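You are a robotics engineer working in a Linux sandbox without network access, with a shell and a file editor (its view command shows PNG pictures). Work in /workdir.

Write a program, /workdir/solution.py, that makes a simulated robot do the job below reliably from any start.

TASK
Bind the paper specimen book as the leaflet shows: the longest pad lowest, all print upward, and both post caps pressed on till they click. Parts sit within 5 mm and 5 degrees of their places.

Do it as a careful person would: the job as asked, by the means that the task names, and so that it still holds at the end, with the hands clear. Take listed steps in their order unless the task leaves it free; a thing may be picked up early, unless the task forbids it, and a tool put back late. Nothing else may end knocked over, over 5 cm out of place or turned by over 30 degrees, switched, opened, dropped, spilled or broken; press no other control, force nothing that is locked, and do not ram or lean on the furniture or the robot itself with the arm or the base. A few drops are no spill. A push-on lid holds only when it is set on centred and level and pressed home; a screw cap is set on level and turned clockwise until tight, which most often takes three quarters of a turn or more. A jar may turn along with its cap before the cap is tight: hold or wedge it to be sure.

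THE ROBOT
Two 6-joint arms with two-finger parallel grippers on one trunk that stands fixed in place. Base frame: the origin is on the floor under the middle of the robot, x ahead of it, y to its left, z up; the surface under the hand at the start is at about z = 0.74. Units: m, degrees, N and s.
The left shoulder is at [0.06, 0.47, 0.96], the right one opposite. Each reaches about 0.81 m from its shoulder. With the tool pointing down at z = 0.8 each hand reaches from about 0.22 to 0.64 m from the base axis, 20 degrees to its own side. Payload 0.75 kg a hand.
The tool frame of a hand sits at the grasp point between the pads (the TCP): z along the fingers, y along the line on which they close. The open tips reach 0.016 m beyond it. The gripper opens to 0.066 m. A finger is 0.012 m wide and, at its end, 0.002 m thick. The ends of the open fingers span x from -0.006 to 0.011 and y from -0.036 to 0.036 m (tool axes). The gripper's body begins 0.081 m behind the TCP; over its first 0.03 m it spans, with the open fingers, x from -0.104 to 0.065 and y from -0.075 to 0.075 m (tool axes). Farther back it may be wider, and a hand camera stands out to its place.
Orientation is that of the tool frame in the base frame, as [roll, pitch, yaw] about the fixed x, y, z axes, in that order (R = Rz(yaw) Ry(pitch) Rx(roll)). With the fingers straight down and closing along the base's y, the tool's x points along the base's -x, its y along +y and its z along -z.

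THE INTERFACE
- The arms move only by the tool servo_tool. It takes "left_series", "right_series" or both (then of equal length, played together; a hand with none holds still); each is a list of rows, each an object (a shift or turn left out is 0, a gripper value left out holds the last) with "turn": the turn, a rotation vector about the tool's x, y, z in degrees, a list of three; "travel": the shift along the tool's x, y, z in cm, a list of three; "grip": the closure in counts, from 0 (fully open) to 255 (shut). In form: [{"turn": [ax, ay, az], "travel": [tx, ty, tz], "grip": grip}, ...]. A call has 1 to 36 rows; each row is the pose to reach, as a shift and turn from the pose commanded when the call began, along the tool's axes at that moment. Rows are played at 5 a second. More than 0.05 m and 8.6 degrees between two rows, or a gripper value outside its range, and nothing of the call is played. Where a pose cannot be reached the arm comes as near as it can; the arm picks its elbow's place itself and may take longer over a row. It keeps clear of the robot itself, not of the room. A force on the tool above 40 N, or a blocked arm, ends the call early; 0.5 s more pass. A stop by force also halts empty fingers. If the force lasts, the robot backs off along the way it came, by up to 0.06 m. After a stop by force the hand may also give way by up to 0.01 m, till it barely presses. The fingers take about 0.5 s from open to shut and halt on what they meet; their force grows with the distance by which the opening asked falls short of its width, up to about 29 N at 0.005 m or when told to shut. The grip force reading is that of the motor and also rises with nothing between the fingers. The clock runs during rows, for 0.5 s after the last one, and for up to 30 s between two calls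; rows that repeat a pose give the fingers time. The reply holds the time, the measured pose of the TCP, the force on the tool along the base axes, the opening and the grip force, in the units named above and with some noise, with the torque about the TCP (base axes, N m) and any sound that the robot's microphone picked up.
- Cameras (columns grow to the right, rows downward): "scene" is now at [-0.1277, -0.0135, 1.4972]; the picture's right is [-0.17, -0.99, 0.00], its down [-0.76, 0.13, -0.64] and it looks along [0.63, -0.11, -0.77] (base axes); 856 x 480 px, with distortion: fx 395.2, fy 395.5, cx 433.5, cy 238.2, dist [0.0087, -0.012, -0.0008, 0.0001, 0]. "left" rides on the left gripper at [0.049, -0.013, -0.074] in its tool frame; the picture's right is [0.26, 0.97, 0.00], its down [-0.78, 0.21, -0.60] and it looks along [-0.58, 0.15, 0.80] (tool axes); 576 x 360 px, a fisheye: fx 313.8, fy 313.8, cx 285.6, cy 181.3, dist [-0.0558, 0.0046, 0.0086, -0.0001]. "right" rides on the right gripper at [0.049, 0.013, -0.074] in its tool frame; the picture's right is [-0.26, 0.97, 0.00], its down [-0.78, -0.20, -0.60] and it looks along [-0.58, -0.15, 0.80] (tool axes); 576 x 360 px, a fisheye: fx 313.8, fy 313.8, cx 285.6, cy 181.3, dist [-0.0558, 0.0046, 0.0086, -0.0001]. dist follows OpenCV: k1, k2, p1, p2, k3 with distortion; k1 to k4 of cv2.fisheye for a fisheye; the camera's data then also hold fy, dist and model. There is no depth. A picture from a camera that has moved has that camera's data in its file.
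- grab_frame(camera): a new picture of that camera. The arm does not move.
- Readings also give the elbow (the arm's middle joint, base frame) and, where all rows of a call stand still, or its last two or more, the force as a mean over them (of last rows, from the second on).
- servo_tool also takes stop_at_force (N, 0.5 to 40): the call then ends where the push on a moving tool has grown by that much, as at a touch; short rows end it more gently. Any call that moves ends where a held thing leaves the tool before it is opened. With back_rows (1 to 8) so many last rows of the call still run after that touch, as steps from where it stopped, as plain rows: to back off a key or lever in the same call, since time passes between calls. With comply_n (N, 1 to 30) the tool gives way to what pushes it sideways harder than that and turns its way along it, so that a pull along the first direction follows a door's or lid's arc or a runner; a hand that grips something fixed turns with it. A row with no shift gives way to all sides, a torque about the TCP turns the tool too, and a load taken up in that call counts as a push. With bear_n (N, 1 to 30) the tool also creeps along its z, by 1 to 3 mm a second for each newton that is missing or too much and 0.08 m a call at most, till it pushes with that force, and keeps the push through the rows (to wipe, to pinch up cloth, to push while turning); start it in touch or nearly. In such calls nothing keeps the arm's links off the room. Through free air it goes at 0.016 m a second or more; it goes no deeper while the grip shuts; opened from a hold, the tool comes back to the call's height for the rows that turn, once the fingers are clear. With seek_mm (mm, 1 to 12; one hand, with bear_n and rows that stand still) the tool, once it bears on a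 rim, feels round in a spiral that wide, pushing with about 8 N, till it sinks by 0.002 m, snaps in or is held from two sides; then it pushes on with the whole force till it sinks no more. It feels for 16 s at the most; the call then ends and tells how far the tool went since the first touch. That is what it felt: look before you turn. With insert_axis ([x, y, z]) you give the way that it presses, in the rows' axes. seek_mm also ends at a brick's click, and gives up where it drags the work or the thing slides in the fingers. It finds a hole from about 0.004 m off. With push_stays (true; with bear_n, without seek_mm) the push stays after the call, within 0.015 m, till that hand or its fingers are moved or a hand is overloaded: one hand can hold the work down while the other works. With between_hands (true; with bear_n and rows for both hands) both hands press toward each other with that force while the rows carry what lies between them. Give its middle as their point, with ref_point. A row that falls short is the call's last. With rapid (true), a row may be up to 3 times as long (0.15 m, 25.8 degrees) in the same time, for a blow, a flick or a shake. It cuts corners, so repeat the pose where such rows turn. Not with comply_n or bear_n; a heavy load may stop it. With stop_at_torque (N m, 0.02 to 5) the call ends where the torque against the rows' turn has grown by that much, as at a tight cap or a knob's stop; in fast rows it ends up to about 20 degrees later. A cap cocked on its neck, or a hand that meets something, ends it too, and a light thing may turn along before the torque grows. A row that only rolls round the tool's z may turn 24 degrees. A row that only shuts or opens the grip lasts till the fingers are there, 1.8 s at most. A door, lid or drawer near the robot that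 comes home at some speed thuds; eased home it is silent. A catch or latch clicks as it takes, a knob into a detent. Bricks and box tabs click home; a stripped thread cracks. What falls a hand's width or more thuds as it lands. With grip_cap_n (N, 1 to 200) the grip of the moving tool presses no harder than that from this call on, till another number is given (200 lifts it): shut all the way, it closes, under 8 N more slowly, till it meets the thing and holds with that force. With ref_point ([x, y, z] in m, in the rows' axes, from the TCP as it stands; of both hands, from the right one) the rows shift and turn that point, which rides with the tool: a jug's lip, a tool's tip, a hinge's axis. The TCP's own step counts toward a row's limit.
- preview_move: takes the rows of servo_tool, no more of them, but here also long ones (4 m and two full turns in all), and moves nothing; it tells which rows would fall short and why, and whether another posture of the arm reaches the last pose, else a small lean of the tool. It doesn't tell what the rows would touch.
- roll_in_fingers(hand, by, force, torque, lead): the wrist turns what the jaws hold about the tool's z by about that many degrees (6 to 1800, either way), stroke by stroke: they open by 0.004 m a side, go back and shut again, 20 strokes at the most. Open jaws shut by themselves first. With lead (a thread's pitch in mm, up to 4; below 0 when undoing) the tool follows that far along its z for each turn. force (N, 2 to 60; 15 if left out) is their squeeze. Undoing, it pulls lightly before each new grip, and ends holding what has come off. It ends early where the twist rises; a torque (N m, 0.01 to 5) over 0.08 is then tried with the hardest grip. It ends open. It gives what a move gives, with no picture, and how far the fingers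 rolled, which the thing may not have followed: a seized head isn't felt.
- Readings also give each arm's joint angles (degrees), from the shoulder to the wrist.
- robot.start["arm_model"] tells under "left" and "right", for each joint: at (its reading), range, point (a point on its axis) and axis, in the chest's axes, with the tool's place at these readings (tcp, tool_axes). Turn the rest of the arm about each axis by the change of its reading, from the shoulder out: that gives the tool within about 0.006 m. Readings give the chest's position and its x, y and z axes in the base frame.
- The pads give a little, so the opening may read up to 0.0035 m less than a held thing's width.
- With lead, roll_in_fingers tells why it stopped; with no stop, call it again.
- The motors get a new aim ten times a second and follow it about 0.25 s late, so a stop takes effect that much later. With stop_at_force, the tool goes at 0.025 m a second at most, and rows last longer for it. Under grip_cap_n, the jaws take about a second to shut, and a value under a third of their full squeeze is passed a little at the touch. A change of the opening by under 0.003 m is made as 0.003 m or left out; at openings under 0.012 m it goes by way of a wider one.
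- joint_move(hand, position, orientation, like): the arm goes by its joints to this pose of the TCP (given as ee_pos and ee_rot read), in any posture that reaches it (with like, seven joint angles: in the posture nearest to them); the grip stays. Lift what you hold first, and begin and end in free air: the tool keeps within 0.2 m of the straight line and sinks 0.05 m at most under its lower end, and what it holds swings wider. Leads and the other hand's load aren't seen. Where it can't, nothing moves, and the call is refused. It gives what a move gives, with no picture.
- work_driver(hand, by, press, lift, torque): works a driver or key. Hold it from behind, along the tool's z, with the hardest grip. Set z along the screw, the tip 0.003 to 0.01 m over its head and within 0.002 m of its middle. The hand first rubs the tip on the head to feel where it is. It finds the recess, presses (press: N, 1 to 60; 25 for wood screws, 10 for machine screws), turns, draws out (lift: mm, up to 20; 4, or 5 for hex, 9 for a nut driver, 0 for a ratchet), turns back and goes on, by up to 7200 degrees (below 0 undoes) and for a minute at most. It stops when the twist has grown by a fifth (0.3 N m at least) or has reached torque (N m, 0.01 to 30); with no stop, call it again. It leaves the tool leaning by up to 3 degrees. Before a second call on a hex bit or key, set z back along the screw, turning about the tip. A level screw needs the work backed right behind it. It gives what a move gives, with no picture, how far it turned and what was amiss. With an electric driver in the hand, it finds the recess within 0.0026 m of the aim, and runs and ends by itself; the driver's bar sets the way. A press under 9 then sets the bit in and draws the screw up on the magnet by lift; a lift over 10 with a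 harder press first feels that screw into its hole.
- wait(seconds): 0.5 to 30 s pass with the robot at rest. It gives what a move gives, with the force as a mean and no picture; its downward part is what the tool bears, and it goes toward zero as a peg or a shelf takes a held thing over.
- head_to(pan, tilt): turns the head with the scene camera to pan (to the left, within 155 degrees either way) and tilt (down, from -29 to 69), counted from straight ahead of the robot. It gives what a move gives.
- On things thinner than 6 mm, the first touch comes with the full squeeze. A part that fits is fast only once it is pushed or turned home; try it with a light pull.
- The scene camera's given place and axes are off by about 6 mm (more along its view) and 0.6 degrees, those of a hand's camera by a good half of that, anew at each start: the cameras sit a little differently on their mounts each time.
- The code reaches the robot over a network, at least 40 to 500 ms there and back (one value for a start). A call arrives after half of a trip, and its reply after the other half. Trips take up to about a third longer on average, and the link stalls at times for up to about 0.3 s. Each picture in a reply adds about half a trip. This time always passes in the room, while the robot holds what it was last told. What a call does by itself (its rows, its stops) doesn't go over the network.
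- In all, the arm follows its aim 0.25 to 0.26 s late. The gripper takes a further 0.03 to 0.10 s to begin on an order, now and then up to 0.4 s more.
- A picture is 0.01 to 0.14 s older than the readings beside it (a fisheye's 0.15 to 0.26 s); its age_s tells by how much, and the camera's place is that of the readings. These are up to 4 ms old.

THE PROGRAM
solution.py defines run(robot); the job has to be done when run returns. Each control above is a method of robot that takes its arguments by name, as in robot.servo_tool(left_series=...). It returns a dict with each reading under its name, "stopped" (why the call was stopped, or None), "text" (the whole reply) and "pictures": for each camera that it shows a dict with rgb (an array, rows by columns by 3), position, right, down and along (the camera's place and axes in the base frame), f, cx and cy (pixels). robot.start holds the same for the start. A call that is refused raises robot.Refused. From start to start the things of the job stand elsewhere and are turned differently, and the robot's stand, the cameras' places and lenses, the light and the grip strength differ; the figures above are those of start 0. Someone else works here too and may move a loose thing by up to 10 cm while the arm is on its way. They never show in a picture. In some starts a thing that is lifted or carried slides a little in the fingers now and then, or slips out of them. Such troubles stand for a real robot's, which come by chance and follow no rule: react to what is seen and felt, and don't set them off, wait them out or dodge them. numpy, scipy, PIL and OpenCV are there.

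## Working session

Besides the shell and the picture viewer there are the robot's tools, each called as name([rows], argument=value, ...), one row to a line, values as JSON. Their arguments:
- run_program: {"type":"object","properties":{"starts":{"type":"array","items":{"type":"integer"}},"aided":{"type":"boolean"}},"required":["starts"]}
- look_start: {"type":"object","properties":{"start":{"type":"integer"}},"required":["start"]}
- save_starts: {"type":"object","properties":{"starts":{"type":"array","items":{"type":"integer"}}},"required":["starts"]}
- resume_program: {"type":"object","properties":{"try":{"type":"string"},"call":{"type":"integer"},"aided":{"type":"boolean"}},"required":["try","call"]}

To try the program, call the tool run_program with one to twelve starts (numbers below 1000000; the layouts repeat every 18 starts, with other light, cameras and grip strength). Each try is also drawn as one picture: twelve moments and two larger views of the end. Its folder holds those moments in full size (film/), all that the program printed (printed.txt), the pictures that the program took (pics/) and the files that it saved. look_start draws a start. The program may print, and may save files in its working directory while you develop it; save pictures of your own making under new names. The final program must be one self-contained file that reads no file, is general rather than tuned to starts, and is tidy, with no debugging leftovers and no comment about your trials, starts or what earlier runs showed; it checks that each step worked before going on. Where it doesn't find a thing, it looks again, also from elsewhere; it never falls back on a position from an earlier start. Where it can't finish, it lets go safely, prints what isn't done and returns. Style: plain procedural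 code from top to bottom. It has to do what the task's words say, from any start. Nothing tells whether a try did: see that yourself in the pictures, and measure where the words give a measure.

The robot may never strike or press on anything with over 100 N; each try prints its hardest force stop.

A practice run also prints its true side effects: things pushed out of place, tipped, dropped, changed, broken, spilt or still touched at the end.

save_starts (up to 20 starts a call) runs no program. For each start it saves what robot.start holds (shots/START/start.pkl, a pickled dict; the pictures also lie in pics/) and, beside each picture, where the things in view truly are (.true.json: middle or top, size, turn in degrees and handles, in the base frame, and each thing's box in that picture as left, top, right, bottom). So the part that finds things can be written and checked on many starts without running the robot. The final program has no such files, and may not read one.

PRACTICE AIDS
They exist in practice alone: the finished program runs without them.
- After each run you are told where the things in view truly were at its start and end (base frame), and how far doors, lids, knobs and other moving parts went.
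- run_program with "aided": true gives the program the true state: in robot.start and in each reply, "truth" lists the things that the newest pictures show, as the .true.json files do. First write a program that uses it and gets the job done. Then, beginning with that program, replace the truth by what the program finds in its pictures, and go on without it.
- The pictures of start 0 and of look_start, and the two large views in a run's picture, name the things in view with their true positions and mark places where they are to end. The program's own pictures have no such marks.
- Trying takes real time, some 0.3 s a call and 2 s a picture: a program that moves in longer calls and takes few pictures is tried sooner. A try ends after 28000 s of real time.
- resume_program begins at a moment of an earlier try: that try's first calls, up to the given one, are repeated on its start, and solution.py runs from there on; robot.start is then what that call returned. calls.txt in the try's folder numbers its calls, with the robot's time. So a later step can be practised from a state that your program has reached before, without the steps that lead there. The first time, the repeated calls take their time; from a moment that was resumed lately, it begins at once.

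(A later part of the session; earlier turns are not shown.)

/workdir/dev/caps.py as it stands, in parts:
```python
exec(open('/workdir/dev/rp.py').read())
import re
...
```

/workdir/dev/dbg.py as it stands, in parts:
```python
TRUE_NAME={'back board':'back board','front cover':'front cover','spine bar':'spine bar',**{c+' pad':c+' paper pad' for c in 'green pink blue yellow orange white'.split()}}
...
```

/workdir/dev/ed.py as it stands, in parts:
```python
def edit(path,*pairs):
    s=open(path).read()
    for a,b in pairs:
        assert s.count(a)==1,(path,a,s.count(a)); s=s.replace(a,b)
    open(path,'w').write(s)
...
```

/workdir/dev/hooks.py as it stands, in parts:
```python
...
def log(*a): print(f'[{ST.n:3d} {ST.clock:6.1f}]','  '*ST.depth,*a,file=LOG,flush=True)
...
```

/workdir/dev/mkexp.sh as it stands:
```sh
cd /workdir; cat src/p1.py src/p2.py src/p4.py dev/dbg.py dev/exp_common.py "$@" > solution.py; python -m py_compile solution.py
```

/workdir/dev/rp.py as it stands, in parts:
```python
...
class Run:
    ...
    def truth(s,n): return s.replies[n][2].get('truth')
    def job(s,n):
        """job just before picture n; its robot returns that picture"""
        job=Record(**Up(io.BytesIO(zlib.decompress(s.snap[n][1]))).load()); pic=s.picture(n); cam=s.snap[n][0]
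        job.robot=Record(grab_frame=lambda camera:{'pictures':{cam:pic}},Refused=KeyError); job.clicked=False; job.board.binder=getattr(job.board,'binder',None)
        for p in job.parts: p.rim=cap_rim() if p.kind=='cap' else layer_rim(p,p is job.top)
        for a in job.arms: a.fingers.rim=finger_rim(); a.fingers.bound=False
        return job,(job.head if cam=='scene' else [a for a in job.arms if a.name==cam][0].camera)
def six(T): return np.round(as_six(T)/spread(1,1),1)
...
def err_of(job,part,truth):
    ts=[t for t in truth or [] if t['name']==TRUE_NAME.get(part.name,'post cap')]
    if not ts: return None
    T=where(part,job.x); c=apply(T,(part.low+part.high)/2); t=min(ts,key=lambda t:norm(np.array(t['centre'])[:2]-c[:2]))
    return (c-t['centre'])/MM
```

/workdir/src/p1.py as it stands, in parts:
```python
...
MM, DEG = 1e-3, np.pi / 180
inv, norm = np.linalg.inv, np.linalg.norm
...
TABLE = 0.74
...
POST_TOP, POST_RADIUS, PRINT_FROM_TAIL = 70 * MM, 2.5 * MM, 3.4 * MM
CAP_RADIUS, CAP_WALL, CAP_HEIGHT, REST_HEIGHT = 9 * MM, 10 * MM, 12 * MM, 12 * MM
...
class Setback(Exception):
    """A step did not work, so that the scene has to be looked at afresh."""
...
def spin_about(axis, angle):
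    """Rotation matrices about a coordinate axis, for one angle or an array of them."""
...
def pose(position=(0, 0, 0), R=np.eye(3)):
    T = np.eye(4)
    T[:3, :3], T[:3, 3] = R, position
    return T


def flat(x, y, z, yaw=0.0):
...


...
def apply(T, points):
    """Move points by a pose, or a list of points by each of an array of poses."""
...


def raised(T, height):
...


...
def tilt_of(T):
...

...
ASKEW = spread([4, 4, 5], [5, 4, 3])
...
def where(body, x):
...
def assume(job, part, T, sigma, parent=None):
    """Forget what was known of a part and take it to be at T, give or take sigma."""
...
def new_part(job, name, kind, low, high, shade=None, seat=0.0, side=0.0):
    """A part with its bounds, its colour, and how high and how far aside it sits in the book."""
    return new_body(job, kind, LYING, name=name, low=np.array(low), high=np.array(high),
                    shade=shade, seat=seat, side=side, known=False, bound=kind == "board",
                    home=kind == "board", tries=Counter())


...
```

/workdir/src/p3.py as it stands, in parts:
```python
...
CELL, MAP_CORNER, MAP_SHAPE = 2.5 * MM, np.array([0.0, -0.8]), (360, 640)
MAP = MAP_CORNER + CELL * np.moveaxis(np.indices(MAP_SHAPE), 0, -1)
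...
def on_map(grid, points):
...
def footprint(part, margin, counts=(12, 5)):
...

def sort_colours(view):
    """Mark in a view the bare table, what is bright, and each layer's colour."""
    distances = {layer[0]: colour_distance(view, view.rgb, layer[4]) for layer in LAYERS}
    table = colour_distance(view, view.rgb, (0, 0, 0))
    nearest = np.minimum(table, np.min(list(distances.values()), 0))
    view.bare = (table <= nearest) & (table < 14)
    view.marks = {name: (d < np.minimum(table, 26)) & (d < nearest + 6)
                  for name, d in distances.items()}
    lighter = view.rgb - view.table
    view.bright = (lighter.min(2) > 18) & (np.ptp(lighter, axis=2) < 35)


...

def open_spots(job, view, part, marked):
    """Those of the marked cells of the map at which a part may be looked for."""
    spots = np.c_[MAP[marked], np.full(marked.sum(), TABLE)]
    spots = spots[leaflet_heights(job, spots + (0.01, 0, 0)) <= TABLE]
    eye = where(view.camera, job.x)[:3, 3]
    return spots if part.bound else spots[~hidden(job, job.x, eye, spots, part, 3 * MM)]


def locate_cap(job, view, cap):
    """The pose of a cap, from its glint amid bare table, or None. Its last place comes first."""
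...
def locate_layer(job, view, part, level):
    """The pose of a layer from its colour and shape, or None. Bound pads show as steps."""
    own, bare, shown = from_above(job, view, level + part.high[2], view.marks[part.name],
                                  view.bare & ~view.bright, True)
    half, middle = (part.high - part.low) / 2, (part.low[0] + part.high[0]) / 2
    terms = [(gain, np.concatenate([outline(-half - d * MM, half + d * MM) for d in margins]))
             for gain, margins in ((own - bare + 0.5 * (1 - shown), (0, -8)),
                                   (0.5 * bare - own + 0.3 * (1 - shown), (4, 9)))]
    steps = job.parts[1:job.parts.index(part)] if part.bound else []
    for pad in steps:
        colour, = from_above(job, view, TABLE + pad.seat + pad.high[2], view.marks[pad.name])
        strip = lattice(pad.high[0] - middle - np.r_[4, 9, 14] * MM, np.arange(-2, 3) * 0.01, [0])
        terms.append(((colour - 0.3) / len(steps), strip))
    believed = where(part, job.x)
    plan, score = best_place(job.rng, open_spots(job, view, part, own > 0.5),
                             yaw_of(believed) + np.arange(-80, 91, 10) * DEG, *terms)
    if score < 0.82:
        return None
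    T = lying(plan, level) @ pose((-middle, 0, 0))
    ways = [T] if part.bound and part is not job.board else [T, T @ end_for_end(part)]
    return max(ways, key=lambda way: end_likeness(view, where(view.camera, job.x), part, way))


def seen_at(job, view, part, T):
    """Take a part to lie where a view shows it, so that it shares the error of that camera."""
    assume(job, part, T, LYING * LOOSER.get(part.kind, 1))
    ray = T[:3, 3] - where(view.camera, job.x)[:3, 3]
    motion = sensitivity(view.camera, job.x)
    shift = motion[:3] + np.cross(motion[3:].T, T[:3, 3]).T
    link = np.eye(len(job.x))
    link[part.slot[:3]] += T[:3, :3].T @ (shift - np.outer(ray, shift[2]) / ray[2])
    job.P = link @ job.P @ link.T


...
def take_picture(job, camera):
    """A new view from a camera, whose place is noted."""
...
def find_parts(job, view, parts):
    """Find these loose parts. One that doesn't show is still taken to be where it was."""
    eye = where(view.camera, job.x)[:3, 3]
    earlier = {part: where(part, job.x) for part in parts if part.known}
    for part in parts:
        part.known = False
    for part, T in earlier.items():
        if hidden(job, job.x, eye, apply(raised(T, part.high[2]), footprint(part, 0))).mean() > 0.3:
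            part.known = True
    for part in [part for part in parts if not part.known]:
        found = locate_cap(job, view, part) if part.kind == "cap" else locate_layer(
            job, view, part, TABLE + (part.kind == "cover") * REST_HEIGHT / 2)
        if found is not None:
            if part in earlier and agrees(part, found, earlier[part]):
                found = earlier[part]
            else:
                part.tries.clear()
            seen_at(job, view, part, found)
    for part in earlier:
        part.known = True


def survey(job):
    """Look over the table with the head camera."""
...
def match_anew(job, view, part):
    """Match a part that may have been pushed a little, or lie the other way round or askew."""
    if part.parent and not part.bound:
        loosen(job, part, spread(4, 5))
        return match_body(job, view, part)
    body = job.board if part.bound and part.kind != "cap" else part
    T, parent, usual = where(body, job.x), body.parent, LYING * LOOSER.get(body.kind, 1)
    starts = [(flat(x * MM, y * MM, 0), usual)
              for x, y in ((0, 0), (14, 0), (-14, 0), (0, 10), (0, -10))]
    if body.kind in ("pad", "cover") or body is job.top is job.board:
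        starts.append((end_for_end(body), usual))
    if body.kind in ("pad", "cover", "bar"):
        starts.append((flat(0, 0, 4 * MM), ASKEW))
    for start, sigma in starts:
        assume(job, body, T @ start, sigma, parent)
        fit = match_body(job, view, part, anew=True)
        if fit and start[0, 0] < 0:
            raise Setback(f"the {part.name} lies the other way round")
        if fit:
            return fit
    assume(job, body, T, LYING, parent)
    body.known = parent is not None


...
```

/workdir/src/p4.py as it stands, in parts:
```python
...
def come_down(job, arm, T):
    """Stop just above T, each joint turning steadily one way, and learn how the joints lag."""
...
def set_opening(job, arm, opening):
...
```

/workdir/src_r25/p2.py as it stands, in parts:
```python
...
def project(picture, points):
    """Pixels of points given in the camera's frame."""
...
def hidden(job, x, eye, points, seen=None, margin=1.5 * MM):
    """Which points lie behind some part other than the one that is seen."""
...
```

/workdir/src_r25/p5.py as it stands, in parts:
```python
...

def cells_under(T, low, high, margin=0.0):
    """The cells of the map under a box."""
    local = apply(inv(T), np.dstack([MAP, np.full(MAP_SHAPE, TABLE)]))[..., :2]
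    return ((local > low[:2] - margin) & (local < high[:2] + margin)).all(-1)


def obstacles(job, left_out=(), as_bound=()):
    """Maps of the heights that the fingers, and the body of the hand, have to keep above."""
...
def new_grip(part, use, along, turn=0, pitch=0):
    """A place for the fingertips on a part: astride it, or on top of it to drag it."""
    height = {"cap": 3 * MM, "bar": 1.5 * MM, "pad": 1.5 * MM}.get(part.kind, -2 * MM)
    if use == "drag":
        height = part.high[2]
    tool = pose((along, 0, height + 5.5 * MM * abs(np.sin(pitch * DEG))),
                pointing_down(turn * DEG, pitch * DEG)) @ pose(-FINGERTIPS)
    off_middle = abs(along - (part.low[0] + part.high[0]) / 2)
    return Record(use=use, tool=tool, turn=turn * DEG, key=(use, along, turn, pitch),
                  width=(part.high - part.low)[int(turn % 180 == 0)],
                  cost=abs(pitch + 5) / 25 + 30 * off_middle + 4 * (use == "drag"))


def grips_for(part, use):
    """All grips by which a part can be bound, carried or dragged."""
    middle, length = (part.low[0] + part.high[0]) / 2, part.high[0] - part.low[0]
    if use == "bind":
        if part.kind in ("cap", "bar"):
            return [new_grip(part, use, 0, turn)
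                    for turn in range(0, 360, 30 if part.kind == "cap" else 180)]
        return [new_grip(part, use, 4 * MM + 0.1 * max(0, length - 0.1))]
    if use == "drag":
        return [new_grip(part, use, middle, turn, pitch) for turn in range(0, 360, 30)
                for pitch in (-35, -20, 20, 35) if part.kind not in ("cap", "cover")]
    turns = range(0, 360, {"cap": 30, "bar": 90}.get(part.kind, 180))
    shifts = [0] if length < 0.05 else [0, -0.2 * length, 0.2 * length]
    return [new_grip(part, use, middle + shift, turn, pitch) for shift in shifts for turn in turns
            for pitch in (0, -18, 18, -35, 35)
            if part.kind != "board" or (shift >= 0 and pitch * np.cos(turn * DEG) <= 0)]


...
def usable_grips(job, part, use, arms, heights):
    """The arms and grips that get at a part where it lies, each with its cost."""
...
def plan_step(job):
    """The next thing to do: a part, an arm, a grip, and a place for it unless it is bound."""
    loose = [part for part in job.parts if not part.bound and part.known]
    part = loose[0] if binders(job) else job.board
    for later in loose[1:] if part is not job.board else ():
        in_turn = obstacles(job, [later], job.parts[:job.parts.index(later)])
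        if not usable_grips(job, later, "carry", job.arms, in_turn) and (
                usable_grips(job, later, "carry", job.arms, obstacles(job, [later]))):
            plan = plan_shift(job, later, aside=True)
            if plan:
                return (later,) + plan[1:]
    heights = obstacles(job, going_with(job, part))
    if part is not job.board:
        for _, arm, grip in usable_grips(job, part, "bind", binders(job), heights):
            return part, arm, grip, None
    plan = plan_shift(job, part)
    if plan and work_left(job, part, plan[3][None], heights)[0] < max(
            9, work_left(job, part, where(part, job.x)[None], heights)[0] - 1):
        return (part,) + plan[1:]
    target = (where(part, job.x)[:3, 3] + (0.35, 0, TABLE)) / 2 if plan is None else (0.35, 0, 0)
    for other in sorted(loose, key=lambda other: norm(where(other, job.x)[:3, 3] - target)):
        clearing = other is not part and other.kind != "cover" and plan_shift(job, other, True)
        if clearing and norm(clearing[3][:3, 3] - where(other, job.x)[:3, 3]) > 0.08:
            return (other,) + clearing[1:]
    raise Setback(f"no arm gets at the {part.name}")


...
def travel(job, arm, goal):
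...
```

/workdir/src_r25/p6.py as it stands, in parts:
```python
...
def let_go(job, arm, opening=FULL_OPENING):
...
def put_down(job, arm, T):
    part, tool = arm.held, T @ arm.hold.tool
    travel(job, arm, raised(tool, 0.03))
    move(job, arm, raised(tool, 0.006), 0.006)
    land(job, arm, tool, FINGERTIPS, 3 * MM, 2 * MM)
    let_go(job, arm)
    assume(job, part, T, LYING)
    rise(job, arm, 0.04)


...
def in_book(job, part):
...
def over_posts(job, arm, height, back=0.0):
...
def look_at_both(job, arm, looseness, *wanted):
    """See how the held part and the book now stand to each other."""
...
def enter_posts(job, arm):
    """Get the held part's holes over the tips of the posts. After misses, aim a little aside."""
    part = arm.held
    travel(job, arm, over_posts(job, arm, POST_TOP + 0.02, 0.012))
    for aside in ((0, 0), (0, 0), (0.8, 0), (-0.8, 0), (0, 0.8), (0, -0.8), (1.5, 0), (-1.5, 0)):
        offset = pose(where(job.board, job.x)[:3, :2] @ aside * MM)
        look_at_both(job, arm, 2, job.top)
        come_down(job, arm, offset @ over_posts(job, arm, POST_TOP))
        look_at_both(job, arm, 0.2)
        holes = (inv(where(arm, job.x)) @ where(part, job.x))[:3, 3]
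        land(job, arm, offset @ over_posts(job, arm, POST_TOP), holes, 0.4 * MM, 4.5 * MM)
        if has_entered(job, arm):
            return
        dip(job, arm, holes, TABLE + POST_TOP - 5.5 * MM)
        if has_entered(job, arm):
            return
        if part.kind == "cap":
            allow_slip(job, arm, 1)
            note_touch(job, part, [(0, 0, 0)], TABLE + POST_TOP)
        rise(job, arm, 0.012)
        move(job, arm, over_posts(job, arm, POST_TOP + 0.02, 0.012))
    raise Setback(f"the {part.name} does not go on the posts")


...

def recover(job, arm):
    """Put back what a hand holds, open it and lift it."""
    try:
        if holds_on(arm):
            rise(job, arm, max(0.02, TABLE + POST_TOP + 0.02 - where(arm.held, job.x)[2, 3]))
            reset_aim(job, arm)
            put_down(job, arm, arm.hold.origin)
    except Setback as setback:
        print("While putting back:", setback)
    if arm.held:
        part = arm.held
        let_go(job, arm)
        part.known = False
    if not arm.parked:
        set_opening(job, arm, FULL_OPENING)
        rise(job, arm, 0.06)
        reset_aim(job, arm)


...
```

```bash
cd /workdir && python - <<'E'
exec(open('/workdir/dev/ed.py').read())
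edit('src/p1.py',('''                    home=kind == "board", tries=Counter())''','''                    home=kind == "board", on_book=False, tries=Counter())'''))
edit('src/p3.py',
('''def open_spots(job, view, part, marked):
    """Those of the marked cells of the map at which a part may be looked for."""
    spots = np.c_[MAP[marked], np.full(marked.sum(), TABLE)]
''','''def open_spots(job, view, part, marked, level=TABLE):
    """Those of the marked cells of the map at which a part may be looked for."""
    spots = np.c_[MAP[marked], np.full(marked.sum(), level)]
'''),
('''open_spots(job, view, part, own > 0.5),''','''open_spots(job, view, part, own > 0.5, level),'''),
('''def seen_at(job, view, part, T):''','''def locate_part(job, view, part):
    """The pose of a loose part, or None. One that was dropped may lie on the book."""
    if part.kind == "cap":
        return locate_cap(job, view, part)
    if part.on_book:
        found = locate_layer(job, view, part, TABLE + job.top.seat + job.top.high[2])
        book = cells_under(where(job.board, job.x), job.board.low, job.board.high)
        part.on_book = found is not None and on_map(book, apply(found, (part.low + part.high) / 2))
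        if part.on_book:
            return found
    return locate_layer(job, view, part, TABLE + (part.kind == "cover") * REST_HEIGHT / 2)


def seen_at(job, view, part, T):'''),
('''        found = locate_cap(job, view, part) if part.kind == "cap" else locate_layer(
            job, view, part, TABLE + (part.kind == "cover") * REST_HEIGHT / 2)
''','''        found = locate_part(job, view, part)
'''),
('''def sort_colours(view):''','''def cells_under(T, low, high, margin=0.0):
    """The cells of the map under a box."""
    local = apply(inv(T), np.dstack([MAP, np.full(MAP_SHAPE, TABLE)]))[..., :2]
    return ((local > low[:2] - margin) & (local < high[:2] + margin)).all(-1)


def sort_colours(view):'''),
('''    """Match a part that may have been pushed a little, or lie the other way round or askew."""''',
'''    """Match a part that may be pushed aside, the other way round, askew, or hang on the posts."""'''),
('''        starts.append((flat(0, 0, 4 * MM), ASKEW))
''','''        starts.append((flat(0, 0, 4 * MM), ASKEW))
    if body.on_book:
        hanging = pose((0, 0, POST_TOP - 0.01), spin_about(1, 6 * DEG))
        starts.append((inv(T) @ where(job.board, job.x) @ hanging, ASKEW))
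'''))
edit('src/p5.py',('''def cells_under(T, low, high, margin=0.0):
    """The cells of the map under a box."""
    local = apply(inv(T), np.dstack([MAP, np.full(MAP_SHAPE, TABLE)]))[..., :2]
    return ((local > low[:2] - margin) & (local < high[:2] + margin)).all(-1)


''',''),
('''    if use == "drag":
        height = part.high[2]
''','''    if use == "drag" or part.on_book:
        height = part.high[2] * (1 if use == "drag" else 0.4)
'''),
('''        return [new_grip(part, use, middle, turn, pitch) for turn in range(0, 360, 30)
                for pitch in (-35, -20, 20, 35) if part.kind not in ("cap", "cover")]
''','''        end = max(0, length / 2 - 0.02)
        return [new_grip(part, use, middle + shift, turn, pitch) for shift in {0, -end, end}
                for turn in range(0, 360, 30) for pitch in (-35, -20, 20, 35, 47)
                if part.kind not in ("cap", "cover") and not part.on_book]
'''),
('''            for pitch in (0, -18, 18, -35, 35)
''','''            for pitch in (0, -18, 18, -35, 35, 47)
'''))
edit('src/p6.py',('''        let_go(job, arm)
        part.known = False
''','''        let_go(job, arm)
        part.known, part.on_book = False, part.kind != "cap"
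'''))
edit('dev/rp.py',('''        for a in job.arms: a.fingers.rim''','''        for p in job.parts: p.on_book=getattr(p,'on_book',False)
        for a in job.arms: a.fingers.rim'''))
E
cat dev/lib.py | head -20; cat dev/pl.py; cat > /tmp/t.py <<'E'
exec(open('/workdir/dev/rp.py').read())
import time
for k in ['25:117']+[f'26:{i}' for i in range(8)]:
    r=Run(k); ns=[n for n in r.snap if r.snap[n][0]=='scene']; n=264 if k=='25:117' else ns[-1]
    job,cam=r.job(n); p=[p for p in job.parts if not p.bound][0]; p.on_book=True
    b0=where(job.board,job.x)
    survey(job); print(k,n,p.name,p.known,p.on_book,np.round(err_of(job,p,r.truth(n)),1),six(inv(where(job.board,job.x))@where(p,job.x)),six(inv(b0)@where(job.board,job.x)))
    try: pl=plan_step(job); print('   ',pl[0].name,pl[1].name,pl[2].key)
    except Setback as e: print(e)
r=Run('25:124'); job,cam=r.job(189); survey(job); t=time.time(); pl=plan_step(job); print(pl[0].name,pl[1].name,pl[2].key,pl[3][:3,3],time.time()-t)
E
export OMP_NUM_THREADS=1 OPENBLAS_NUM_THREADS=1; python /tmp/t.py
```

```text
import glob,pickle,json,sys,time
src=''.join(open(f).read() for f in sorted(glob.glob('/workdir/src/p?.py')))
open('/tmp/_all.py','w').write(src)
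exec(compile(src,'/tmp/_all.py','exec'))
exec(open('/workdir/dev/dbg.py').read())
np.set_printoptions(precision=2,suppress=True,linewidth=200)
exec(open('/workdir/dev/reg.py').read().split("def one")[0])
# pl.py runs : replay survey + plan at every scene picture, compare with the logged plan
def one(c):
    key,n,old=c; job,cam=load(key,n); t=time.process_time()
    try: survey(job); p=plan_step(job); new=f'{p[0].name} {p[1].name} {p[2].use}'
    except Setback as e: new='SETBACK '+str(e)
    return key,n,old,new,time.process_time()-t
if __name__=='__main__':
    C=[]
    for k in sys.argv[1:]:
        for l in open(Run(k).dir+'/log.txt'):
            m=re.match(r"\[ *(\d+) .*PLAN (.*) \('(\w+)'",l)
            if m and Run.__name__ and True: C.append((k,int(m.group(1)),m.group(2)+' '+m.group(3)))
    S={k:Run(k).snap for k in sys.argv[1:]}; C=[c for c in C if c[1] in S[c[0]] and S[c[0]][c[1]][0]=='scene']
    with mp.Pool(2) as P: R=P.map(one,C,2)
    print(len(R),'time',np.percentile([r[4] for r in R],[50,90,100]))
    for r in R:
        if r[2]!=r[3]: print(*r[:4],sep=' | ')
25:117 264 spine bar True True [-4.7  2.9 -0.5] [19.  10.6 54.3  0.1 -0.   3.6] [ 0. -0.  0. -0.  0.  0.]
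    spine bar left ('bind', 0, 0, 0)
26:0 138 blue pad True True [-3.   1.9 -0.9] [14.2  2.8 18.7 -0.   0.  -2. ] [ 0. -0.  0.  0. -0.  0.]
    blue pad right ('bind', np.float64(0.0102), 0, 0)
26:1 139 pink pad True True [-4.4  5.1 -0.9] [14.4  3.1 10.6  0.1 -0.1 -1.3] [ 0.  0.  0. -0. -0. -0.]
    pink pad left ('bind', np.float64(0.0121), 0, 0)
26:2 140 pink pad True True [-0.7 -3.3 -0.9] [10.7 -1.1 10.6 -0.1 -0.1  0.3] [ 0.  0.  0. -0. -0. -0.]
    pink pad left ('bind', np.float64(0.0121), 0, 0)
26:3 74 pink pad True False [ 44.2  21.1 -50. ] [-24.4  53.5  -0.1   0.    0.1  -5.8] [ 0.  0.  0.  0.  0. -0.]
    white pad left ('carry', np.float64(0.0405), 180, 0)
26:4 144 blue pad True True [-4.9  4.7 -0.9] [19.4  4.6 18.5  0.  -0.1 -2.2] [ 0.  0.  0. -0.  0. -0.]
    blue pad right ('bind', np.float64(0.0102), 0, 0)
26:5 103 pink pad True True [ 1.5 -2.2 -0.9] [13.8 -0.8 10.8 -0.  -0.1 -0.2] [ 0. -0.  0. -0.  0.  0.]
    pink pad right ('bind', np.float64(0.0121), 0, 0)
26:6 68 pink pad True True [-6.6 -2.3 -0.9] [19.8 -3.5 10.7 -0.1  0.   2. ] [-0.  0.  0.  0. -0. -0.]
    pink pad left ('bind', np.float64(0.0121), 0, 0)
26:7 162 blue pad False False [-1.7  1.  70.2] [13.  -0.2 89.8 -0.3  0.3  0. ] [ 0. -0.  0.  0.  0. -0.]
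    yellow pad left ('bind', np.float64(0.008300000000000002), 0, 0)
yellow pad left ('drag', np.float64(0.008), 270, -35) [0.57 0.2  0.74] 1.0162644386291504
```

```bash
cd /workdir && cat > /tmp/t2.py <<'E'
exec(open('/workdir/dev/rp.py').read())
_bp=best_place; L=[]
def best_place(*a):
    r=_bp(*a); L.append(round(r[1],2)); return r
ims=[]
for k in ['25:117']+[f'26:{i}' for i in range(8)]:
    r=Run(k); ns=[n for n in r.snap if r.snap[n][0]=='scene']; n=264 if k=='25:117' else ns[-1]
    job,cam=r.job(n); p=[p for p in job.parts if not p.bound][0]; p.on_book=True
    view=take_picture(job,cam); sort_colours(view); L.clear(); locate_part(job,view,p); print(k,L)
    c=project(view.picture,apply(inv(where(cam,job.x))@where(job.board,job.x),[(0.09,0,.01)]))[0].astype(int)
    im=view.rgb[...,::-1].astype(np.uint8); m=np.dstack([view.marks[p.name]*255,view.bare*100,view.bright*255]).astype(np.uint8)
    ims.append(np.vstack([a[c[1]-45:c[1]+45,c[0]-60:c[0]+60] for a in (im,m)]))
cv2.imwrite('v.png',cv2.resize(np.hstack([ims[i] for i in (1,4,5,8)]),None,fx=3,fy=3,interpolation=cv2.INTER_NEAREST))
E
python /tmp/t2.py
```

```text
25:117 [np.float32(0.98)]
26:0 [np.float32(1.07)]
26:1 [np.float32(1.13)]
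26:2 [np.float32(1.0)]
26:3 [np.float32(0.96), np.float32(0.93)]
26:4 [np.float32(0.96)]
26:5 [np.float32(1.08)]
26:6 [np.float32(1.06)]
26:7 [np.float32(0.4), np.float32(0.12)]
```

View /workdir/v.png

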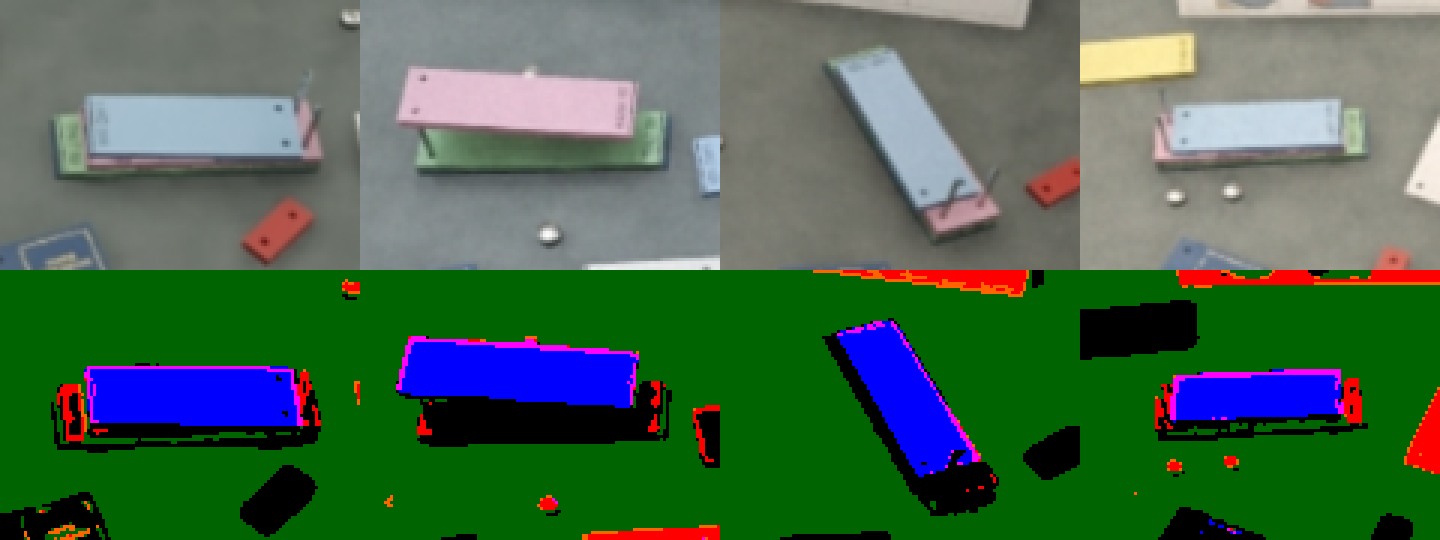

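```bash
cd /workdir && python - <<'E'
exec(open('/workdir/dev/ed.py').read())
edit('src/p3.py',
('''def open_spots(job, view, part, marked, level=TABLE):''','''def open_spots(job, view, part, marked):'''),
('''np.full(marked.sum(), level)]''','''np.full(marked.sum(), TABLE)]'''),
('''    eye = where(view.camera, job.x)[:3, 3]
    return spots if part.bound else spots[~hidden(job, job.x, eye, spots, part, 3 * MM)]
''','''    if part.bound or part.on_book:
        return spots
    return spots[~hidden(job, job.x, where(view.camera, job.x)[:3, 3], spots, part, 3 * MM)]
'''),
('''own > 0.5, level),''','''own > 0.5),'''),
('''        part.on_book = found is not None and on_map(book, apply(found, (part.low + part.high) / 2))
        if part.on_book:
            return found
    return locate_layer(job, view, part, TABLE + (part.kind == "cover") * REST_HEIGHT / 2)
''','''        if found is not None and on_map(book, apply(found, (part.low + part.high) / 2)):
            return found
    found = locate_layer(job, view, part, TABLE + (part.kind == "cover") * REST_HEIGHT / 2)
    part.on_book &= found is None
    return found
'''),
('''    """Match a part that may be pushed aside, the other way round, askew, or hang on the posts."""''',
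'''    """Match a part that may have been pushed a little, or lie the other way round or askew."""'''),
('''    if body.on_book:
        hanging = pose((0, 0, POST_TOP - 0.01), spin_about(1, 6 * DEG))
        starts.append((inv(T) @ where(job.board, job.x) @ hanging, ASKEW))
''',''),
('''        if hidden(job, job.x, eye, apply(raised(T, part.high[2]), footprint(part, 0))).mean() > 0.3:
            part.known = True
''','''        covered = hidden(job, job.x, eye, apply(raised(T, part.high[2]), footprint(part, 0)))
        part.known = covered.mean() > 0.3 or tilt_of(T) > 5 * DEG
'''),
('''    """Find these loose parts. One that doesn't show is still taken to be where it was."""''',
'''    """Find these loose parts. One that doesn't show, or is tilted, is taken to be where it was."""'''),
)
edit('src/p6.py',('''def recover(job, arm):''','''def note_drop(job, arm):
    """A pad that fell right over the posts hangs on their tips. Anything else is looked for."""
    part = arm.held
    let_go(job, arm)
    part.known, part.on_book = False, part.kind != "cap"
    if part.kind == "pad" and norm(in_book(job, part)[:2, 3]) < 4 * MM:
        hanging = pose((0, 0, POST_TOP - 9 * MM), spin_about(1, 7 * DEG))
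        assume(job, part, where(job.board, job.x) @ hanging, ASKEW)


def recover(job, arm):'''),
('''        part = arm.held
        let_go(job, arm)
        part.known, part.on_book = False, part.kind != "cap"
    if not arm.parked''','''        note_drop(job, arm)
    if not arm.parked'''))
E
python /tmp/t.py
cat > dev/fall.py <<'E'

# dev test: let parts go over the book, each once, and go on
_ep=enter_posts
PH=np.random.default_rng()
def enter_posts(job,arm):
    p=arm.held
    if getattr(p,'did',0) or p.kind=='cap' or PH.random()>(0.5 if p.kind=='pad' else 1): p.did=1; return _ep(job,arm)
    p.did=1; phase='AABC'[PH.integers(4)]; aside=pose(np.r_[PH.uniform(-.012,.012,2),0]*(phase=='C'))
    travel(job,arm,aside@over_posts(job,arm,POST_TOP+.02,.012+.01*(phase=='C'))); look_at_both(job,arm,2,job.top)
    if phase=='B': come_down(job,arm,over_posts(job,arm,POST_TOP))
    set_opening(job,arm,0.058); arm.opening=0
    take_picture(job,arm.camera); T={t['name']:t for t in ST.truth}.get(TRUE_NAME[p.name])
    d=np.round((apply(inv(where(job.board,job.x)),T['centre'])-(p.low+p.high)/2-(0,0,p.seat))/MM) if T else None
    print('DROPPED',p.name,phase,d,T and T['tilt']); log('DROPPED',p.name,phase,d,T and T['tilt'])
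    raise Setback('test drop')
E
dev/mk.sh dev/fall.py
```

```text
25:117 264 spine bar True True [-4.7  2.9 -0.5] [19.  10.6 54.3  0.1 -0.   3.6] [ 0. -0.  0. -0.  0.  0.]
    spine bar left ('bind', 0, 0, 0)
26:0 138 blue pad True True [-3.   1.9 -0.9] [14.2  2.8 18.7 -0.   0.  -2. ] [ 0. -0.  0.  0. -0.  0.]
    blue pad right ('bind', np.float64(0.0102), 0, 0)
26:1 139 pink pad True True [-4.4  5.1 -0.9] [14.4  3.1 10.6  0.1 -0.1 -1.3] [ 0.  0.  0. -0. -0. -0.]
    pink pad left ('bind', np.float64(0.0121), 0, 0)
26:2 140 pink pad True True [-0.7 -3.3 -0.9] [10.7 -1.1 10.6 -0.1 -0.1  0.3] [ 0.  0.  0. -0. -0. -0.]
    pink pad left ('bind', np.float64(0.0121), 0, 0)
26:3 74 pink pad True False [ 44.3  20.6 -50. ] [-23.9  53.5  -0.1   0.    0.1  -5.7] [ 0.  0.  0.  0.  0. -0.]
    white pad left ('carry', np.float64(0.0405), 180, 0)
26:4 144 blue pad True True [-4.9  4.7 -0.9] [19.4  4.6 18.5  0.  -0.1 -2.2] [ 0.  0.  0. -0.  0. -0.]
    blue pad right ('bind', np.float64(0.0102), 0, 0)
26:5 103 pink pad True True [ 1.5 -2.2 -0.9] [13.8 -0.8 10.8 -0.  -0.1 -0.2] [ 0. -0.  0. -0.  0.  0.]
    pink pad right ('bind', np.float64(0.0121), 0, 0)
26:6 68 pink pad True True [-6.6 -2.3 -0.9] [19.8 -3.5 10.7 -0.1  0.   2. ] [-0.  0.  0.  0. -0. -0.]
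    pink pad left ('bind', np.float64(0.0121), 0, 0)
26:7 162 blue pad True True [ 4.8 -3.4 -0.9] [17.7 10.1 18.5 -0.1  0.1 -3.4] [ 0. -0.  0.  0.  0. -0.]
    blue pad left ('bind', np.float64(0.0102), 0, 0)
yellow pad left ('drag', np.float64(0.008), 270, -35) [0.57 0.2  0.74] 1.1293368339538574
ok
```

```bash
cd /workdir && python - <<'E'
exec(open('/workdir/dev/ed.py').read())
edit('src/p6.py',('''False, part.kind != "cap"
''','''False, part.kind in ("pad", "cover", "bar")
'''))
edit('src/p5.py',('''        if not usable_grips(job, later, "carry", job.arms, in_turn) and (
''','''        if later.on_book or not usable_grips(job, later, "carry", job.arms, in_turn) and (
'''))
E
dev/mk.sh dev/fall.py
```

```text
ok
```

run_program(starts=[8,9,10,11,12,13], aided=true)

```text
start 8: the program ran to its end; ended at 845 s after 313 calls; force stops 0; side effects: none; picture: runs/027_start8/film.png
truly, at the start (base frame, m): back board middle [0.465, -0.196, 0.775], turned 94.0 degrees; green paper pad middle [0.279, -0.462, 0.744], turned 95.0 degrees; pink paper pad middle [0.325, 0.004, 0.744], turned -170.0 degrees; blue paper pad middle [0.537, -0.464, 0.744], turned 71.0 degrees; yellow paper pad middle [0.525, 0.118, 0.744], turned 165.0 degrees; orange paper pad middle [0.339, 0.162, 0.744], turned 77.0 degrees; white paper pad middle [0.415, -0.456, 0.744], turned -94.0 degrees; front cover middle [0.337, -0.243, 0.753], turned -93.0 degrees; spine bar middle [0.25, -0.211, 0.744], turned -77.0 degrees; post cap middle [0.293, -0.147, 0.746], turned 103.0 degrees; post cap middle [0.449, -0.333, 0.746], turned -159.0 degrees
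truly, at the end (base frame, m): back board middle [0.457, -0.2, 0.775], turned 92.0 degrees; green paper pad middle [0.457, -0.201, 0.748], turned 92.0 degrees; pink paper pad middle [0.458, -0.211, 0.756], turned 92.0 degrees; blue paper pad middle [0.458, -0.22, 0.764], turned 92.0 degrees; yellow paper pad middle [0.458, -0.23, 0.772], turned 92.0 degrees; orange paper pad middle [0.46, -0.23, 0.797], turned 91.0 degrees; white paper pad middle [0.482, -0.479, 0.744], turned -108.0 degrees; front cover middle [0.337, -0.243, 0.753], turned -93.0 degrees; spine bar middle [0.356, -0.343, 0.744], turned -95.0 degrees; post cap middle [0.293, -0.147, 0.746], turned 103.0 degrees; post cap middle [0.449, -0.333, 0.746], turned -159.0 degrees; orange tier card middle [0.376, 0.805, 0.793], turned -90.0 degrees; yellow tier card middle [0.328, 0.805, 0.781], turned -90.0 degrees; red tier card middle [0.424, 0.805, 0.804], turned -90.0 degrees; header card middle [0.472, 0.805, 0.818], turned -90.0 degrees; grooved card holder middle [0.4, 0.805, 0.753], turned -90.0 degrees
DROPPED green pad A [13. -4.  1.] 0
Setback: test drop
DROPPED pink pad B [-3. -6.  1.] 0
Setback: test drop
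Setback: the pink pad is not where it was
DROPPED orange pad A [ 9. -6. 18.] 16
Setback: test drop
Setback: no arm gets at the orange pad
Setback: no arm gets at the orange pad
Setback: no arm gets at the orange pad
Setback: the orange pad is not where it was
Setback: no arm gets at the orange pad
Setback: no arm gets at the orange pad
Setback: no arm gets at the orange pad
Setback: no arm gets at the orange pad
Setback: no arm gets at the orange pad
Setback: no arm gets at the orange pad
Setback: no arm gets at the orange pad
Setback: no arm gets at the orange pad
Setback: no arm gets at the orange pad
Setback: no arm gets at the orange pad
Setback: no arm gets at the orange pad
Setback: no arm gets at the orange pad
Setback: no arm gets at the orange pad
Not in place: orange pad, white pad, front cover, spine bar, first cap, second cap

start 9: the program ran to its end; ended at 1034 s after 385 calls; force stops 0; side effects: none; picture: runs/027_start9/film.png
truly, at the start (base frame, m): back board middle [0.5, 0.173, 0.775], turned -140.0 degrees; green paper pad middle [0.386, -0.031, 0.744], turned 7.0 degrees; pink paper pad middle [0.418, 0.437, 0.744], turned 91.0 degrees; blue paper pad middle [0.561, -0.172, 0.744], turned 14.0 degrees; yellow paper pad middle [0.538, 0.441, 0.744], turned -48.0 degrees; orange paper pad middle [0.312, 0.411, 0.744], turned -81.0 degrees; white paper pad middle [0.332, 0.068, 0.744], turned -2.0 degrees; front cover middle [0.33, 0.21, 0.753], turned -123.0 degrees; spine bar middle [0.334, -0.129, 0.744], turned 173.0 degrees; post cap middle [0.421, -0.196, 0.746], turned 160.0 degrees; post cap middle [0.53, 0.035, 0.746], turned -173.0 degrees; specimen book leaflet middle [0.721, 0.127, 0.873], turned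 -89.0 degrees
truly, at the end (base frame, m): back board middle [0.493, 0.174, 0.775], turned -138.0 degrees; green paper pad middle [0.494, 0.176, 0.748], turned -138.0 degrees; pink paper pad middle [0.501, 0.182, 0.756], turned -138.0 degrees; blue paper pad middle [0.508, 0.189, 0.764], turned -138.0 degrees; yellow paper pad middle [0.515, 0.196, 0.772], turned -138.0 degrees; orange paper pad middle [0.522, 0.202, 0.78], turned -138.0 degrees; white paper pad middle [0.529, 0.208, 0.788], turned -138.0 degrees; front cover middle [0.522, 0.205, 0.793], turned -138.0 degrees; spine bar middle [0.481, 0.286, 0.744], turned 162.0 degrees; post cap middle [0.418, 0.243, 0.746], turned -46.0 degrees; post cap middle [0.398, 0.196, 0.746], turned 16.0 degrees
DROPPED blue pad B [0. 5. 0.] 0
Setback: test drop
Setback: the blue pad is not where it was
DROPPED yellow pad B [1. 6. 0.] 0
Setback: test drop
Setback: the yellow pad is not where it was
DROPPED front cover C [18.  2. -0.] 0
Setback: test drop
Setback: no arm gets at the front cover
Setback: no arm gets at the front cover
Setback: no arm gets at the front cover
Setback: no arm gets at the front cover
Setback: no arm gets at the front cover
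Setback: no arm gets at the front cover
Setback: no arm gets at the front cover
Setback: no arm gets at the front cover
Setback: no arm gets at the front cover
Setback: no arm gets at the front cover
Setback: no arm gets at the front cover
Setback: no arm gets at the front cover
Setback: no arm gets at the front cover
Setback: no arm gets at the front cover
Setback: no arm gets at the front cover
Setback: no arm gets at the front cover
Not in place: front cover, spine bar, first cap, second cap

start 10: the program ran to its end; ended at 913 s after 464 calls; force stops 0; side effects: none; picture: runs/027_start10/film.png
truly, at the start (base frame, m): back board middle [0.444, 0.148, 0.775], turned -94.0 degrees; green paper pad middle [0.33, -0.041, 0.744], turned -92.0 degrees; pink paper pad middle [0.484, 0.368, 0.744], turned -87.0 degrees; blue paper pad middle [0.549, -0.095, 0.744], turned -107.0 degrees; yellow paper pad middle [0.599, 0.32, 0.744], turned -88.0 degrees; orange paper pad middle [0.403, 0.402, 0.744], turned -85.0 degrees; white paper pad middle [0.432, -0.071, 0.744], turned -101.0 degrees; front cover middle [0.355, 0.156, 0.753], turned -96.0 degrees; spine bar middle [0.33, 0.267, 0.744], turned 170.0 degrees; post cap middle [0.57, 0.104, 0.746], turned -73.0 degrees; post cap middle [0.528, 0.069, 0.746], turned -67.0 degrees
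truly, at the end (base frame, m): back board middle [0.438, 0.151, 0.775], turned -90.0 degrees; green paper pad middle [0.438, 0.153, 0.748], turned -90.0 degrees; pink paper pad middle [0.439, 0.162, 0.756], turned -90.0 degrees; blue paper pad middle [0.438, 0.172, 0.764], turned -90.0 degrees; yellow paper pad middle [0.439, 0.181, 0.772], turned -90.0 degrees; orange paper pad middle [0.438, 0.191, 0.78], turned -90.0 degrees; white paper pad middle [0.436, 0.201, 0.788], turned -92.0 degrees; front cover middle [0.437, 0.21, 0.793], turned -92.0 degrees; spine bar middle [0.438, 0.241, 0.799], turned 89.0 degrees; post cap middle [0.455, 0.241, 0.81], turned -78.0 degrees; post cap middle [0.421, 0.241, 0.81], turned 77.0 degrees
DROPPED pink pad A [14.  1.  1.] 0
Setback: test drop
DROPPED blue pad A [16.  7.  0.] 0
Setback: test drop
DROPPED orange pad B [-3.  3. 18.] 10
Setback: test drop
DROPPED front cover C [27.  3. -1.] 0
Setback: test drop
DROPPED spine bar C [28.  1. -0.] 0
Setback: test drop
The book is bound.

start 11: the program ran to its end; ended at 941 s after 371 calls; force stops 0; side effects: none; picture: runs/027_start11/film.png
truly, at the start (base frame, m): back board middle [0.481, 0.158, 0.775], turned -97.0 degrees; green paper pad middle [0.305, -0.169, 0.744], turned 95.0 degrees; pink paper pad middle [0.443, 0.387, 0.744], turned -103.0 degrees; blue paper pad middle [0.523, -0.081, 0.744], turned -91.0 degrees; yellow paper pad middle [0.591, 0.41, 0.744], turned -119.0 degrees; orange paper pad middle [0.342, 0.403, 0.744], turned -92.0 degrees; white paper pad middle [0.511, -0.243, 0.744], turned 76.0 degrees; front cover middle [0.387, 0.23, 0.753], turned -82.0 degrees; spine bar middle [0.342, 0.098, 0.744], turned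 123.0 degrees; post cap middle [0.326, 0.241, 0.746], turned -2.0 degrees; post cap middle [0.409, 0.089, 0.746], turned 57.0 degrees; specimen book leaflet middle [0.731, 0.106, 0.873], turned -89.0 degrees
truly, at the end (base frame, m): back board middle [0.476, 0.161, 0.775], turned -96.0 degrees; green paper pad middle [0.476, 0.162, 0.748], turned -96.0 degrees; pink paper pad middle [0.477, 0.172, 0.756], turned -96.0 degrees; blue paper pad middle [0.478, 0.182, 0.764], turned -96.0 degrees; yellow paper pad middle [0.478, 0.191, 0.772], turned -96.0 degrees; orange paper pad middle [0.479, 0.201, 0.78], turned -96.0 degrees; white paper pad middle [0.482, 0.21, 0.788], turned -95.0 degrees; front cover middle [0.479, 0.203, 0.793], turned -97.0 degrees; spine bar middle [0.505, 0.329, 0.744], turned 112.0 degrees; post cap middle [0.326, 0.241, 0.746], turned -2.0 degrees; post cap middle [0.346, 0.171, 0.746], turned 21.0 degrees; cover rest middle [0.387, 0.23, 0.746], turned -82.0 degrees
DROPPED pink pad A [17.  0.  1.] 0
Setback: test drop
DROPPED yellow pad B [ 3.  3. 26.] 8
Setback: test drop
DROPPED orange pad C [ 20. -10.   0.] 0
Setback: test drop
DROPPED front cover A [21. -0. -0.] 0
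Setback: test drop
Setback: no arm gets at the front cover
Setback: no arm gets at the front cover
Setback: no arm gets at the front cover
Setback: no arm gets at the front cover
Setback: no arm gets at the front cover
Setback: no arm gets at the front cover
Setback: no arm gets at the front cover
Setback: no arm gets at the front cover
Setback: no arm gets at the front cover
Setback: no arm gets at the front cover
Setback: no arm gets at the front cover
Setback: no arm gets at the front cover
Setback: no arm gets at the front cover
Setback: no arm gets at the front cover
Setback: no arm gets at the front cover
Setback: no arm gets at the front cover
Setback: no arm gets at the front cover
Not in place: front cover, spine bar, first cap, second cap

start 12: the program ran to its end; ended at 1160 s after 473 calls; force stops 0; side effects: none; picture: runs/027_start12/film.png
truly, at the start (base frame, m): back board middle [0.553, 0.202, 0.775], turned -83.0 degrees; green paper pad middle [0.391, -0.018, 0.744], turned -86.0 degrees; pink paper pad middle [0.433, 0.447, 0.744], turned -90.0 degrees; blue paper pad middle [0.605, -0.064, 0.744], turned -116.0 degrees; yellow paper pad middle [0.537, 0.463, 0.744], turned -68.0 degrees; orange paper pad middle [0.322, 0.518, 0.744], turned -81.0 degrees; white paper pad middle [0.48, 0.021, 0.744], turned -102.0 degrees; front cover middle [0.341, 0.367, 0.753], turned -88.0 degrees; spine bar middle [0.385, 0.287, 0.744], turned -74.0 degrees; post cap middle [0.359, 0.157, 0.746], turned 119.0 degrees; post cap middle [0.32, -0.138, 0.746], turned -158.0 degrees; cover rest middle [0.341, 0.367, 0.746], turned -88.0 degrees; specimen book leaflet middle [0.777, 0.312, 0.873], turned -94.0 degrees
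truly, at the end (base frame, m): back board middle [0.548, 0.205, 0.775], turned -81.0 degrees; green paper pad middle [0.547, 0.207, 0.748], turned -81.0 degrees; pink paper pad middle [0.546, 0.217, 0.756], turned -82.0 degrees; blue paper pad middle [0.545, 0.226, 0.764], turned -81.0 degrees; yellow paper pad middle [0.543, 0.236, 0.772], turned -81.0 degrees; orange paper pad middle [0.542, 0.245, 0.78], turned -81.0 degrees; white paper pad middle [0.54, 0.254, 0.788], turned -80.0 degrees; front cover middle [0.539, 0.264, 0.793], turned -81.0 degrees; spine bar middle [0.532, 0.282, 0.806], turned -81.0 degrees; post cap middle [0.359, 0.157, 0.746], turned 119.0 degrees; post cap middle [0.279, 0.131, 0.746], turned 21.0 degrees; cover rest middle [0.341, 0.367, 0.746], turned -88.0 degrees
DROPPED green pad A [6. 0. 1.] 0
Setback: test drop
DROPPED pink pad B [-8. -4.  1.] 0
Setback: test drop
Setback: the pink pad lies the other way round
Setback: the pink pad lies the other way round
Setback: the right arm was stopped: stopped in row 6 (right hand): the held thing left the tool; the commanded pose is now the measured one
DROPPED blue pad A [12. -5.  1.] 0
Setback: test drop
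DROPPED orange pad A [12. -3.  0.] 0
Setback: test drop
DROPPED white pad C [20. -8.  0.] 0
Setback: test drop
DROPPED front cover B [-7. -6. -0.] 0
Setback: test drop
DROPPED spine bar A [  5. -10.   7.] 41
Setback: test drop
Setback: no arm gets at the spine bar
Setback: no arm gets at the spine bar
Setback: no arm gets at the spine bar
Setback: no arm gets at the spine bar
Setback: no arm gets at the spine bar
Setback: no arm gets at the spine bar
Setback: no arm gets at the spine bar
Setback: no arm gets at the spine bar
Setback: no arm gets at the spine bar
Setback: no arm gets at the spine bar
Setback: no arm gets at the spine bar
Not in place: spine bar, first cap, second cap

start 13: the program ran to its end; ended at 1034 s after 515 calls; force stops 0; side effects: none; picture: runs/027_start13/film.png
truly, at the start (base frame, m): back board middle [0.492, 0.145, 0.775], turned -87.0 degrees; green paper pad middle [0.349, -0.209, 0.744], turned -91.0 degrees; pink paper pad middle [0.432, 0.37, 0.744], turned -93.0 degrees; blue paper pad middle [0.657, -0.201, 0.744], turned 171.0 degrees; yellow paper pad middle [0.546, 0.374, 0.744], turned 58.0 degrees; orange paper pad middle [0.314, 0.374, 0.744], turned -79.0 degrees; white paper pad middle [0.465, -0.063, 0.744], turned -105.0 degrees; front cover middle [0.337, 0.143, 0.753], turned -90.0 degrees; spine bar middle [0.592, 0.058, 0.744], turned -55.0 degrees; post cap middle [0.545, -0.058, 0.746], turned -13.0 degrees; post cap middle [0.311, 0.22, 0.746], turned -123.0 degrees; specimen book leaflet middle [0.761, 0.204, 0.873], turned -95.0 degrees
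truly, at the end (base frame, m): back board middle [0.483, 0.157, 0.775], turned -83.0 degrees; green paper pad middle [0.482, 0.159, 0.748], turned -84.0 degrees; pink paper pad middle [0.482, 0.168, 0.756], turned -83.0 degrees; blue paper pad middle [0.481, 0.178, 0.764], turned -83.0 degrees; yellow paper pad middle [0.48, 0.188, 0.772], turned -83.0 degrees; orange paper pad middle [0.48, 0.197, 0.78], turned -82.0 degrees; white paper pad middle [0.478, 0.206, 0.788], turned -83.0 degrees; front cover middle [0.476, 0.216, 0.793], turned -83.0 degrees; spine bar middle [0.472, 0.247, 0.799], turned 97.0 degrees; post cap middle [0.49, 0.248, 0.81], turned 58.0 degrees; post cap middle [0.456, 0.244, 0.81], turned -161.0 degrees
DROPPED blue pad B [-1.  0. 24.] 17
Setback: test drop
DROPPED yellow pad B [ 2.  1. 25.] 6
Setback: test drop
DROPPED front cover B [ 1.  0. -1.] 0
Setback: test drop
DROPPED spine bar A [18.  1. -0.] 0
Setback: test drop
The book is bound.
```

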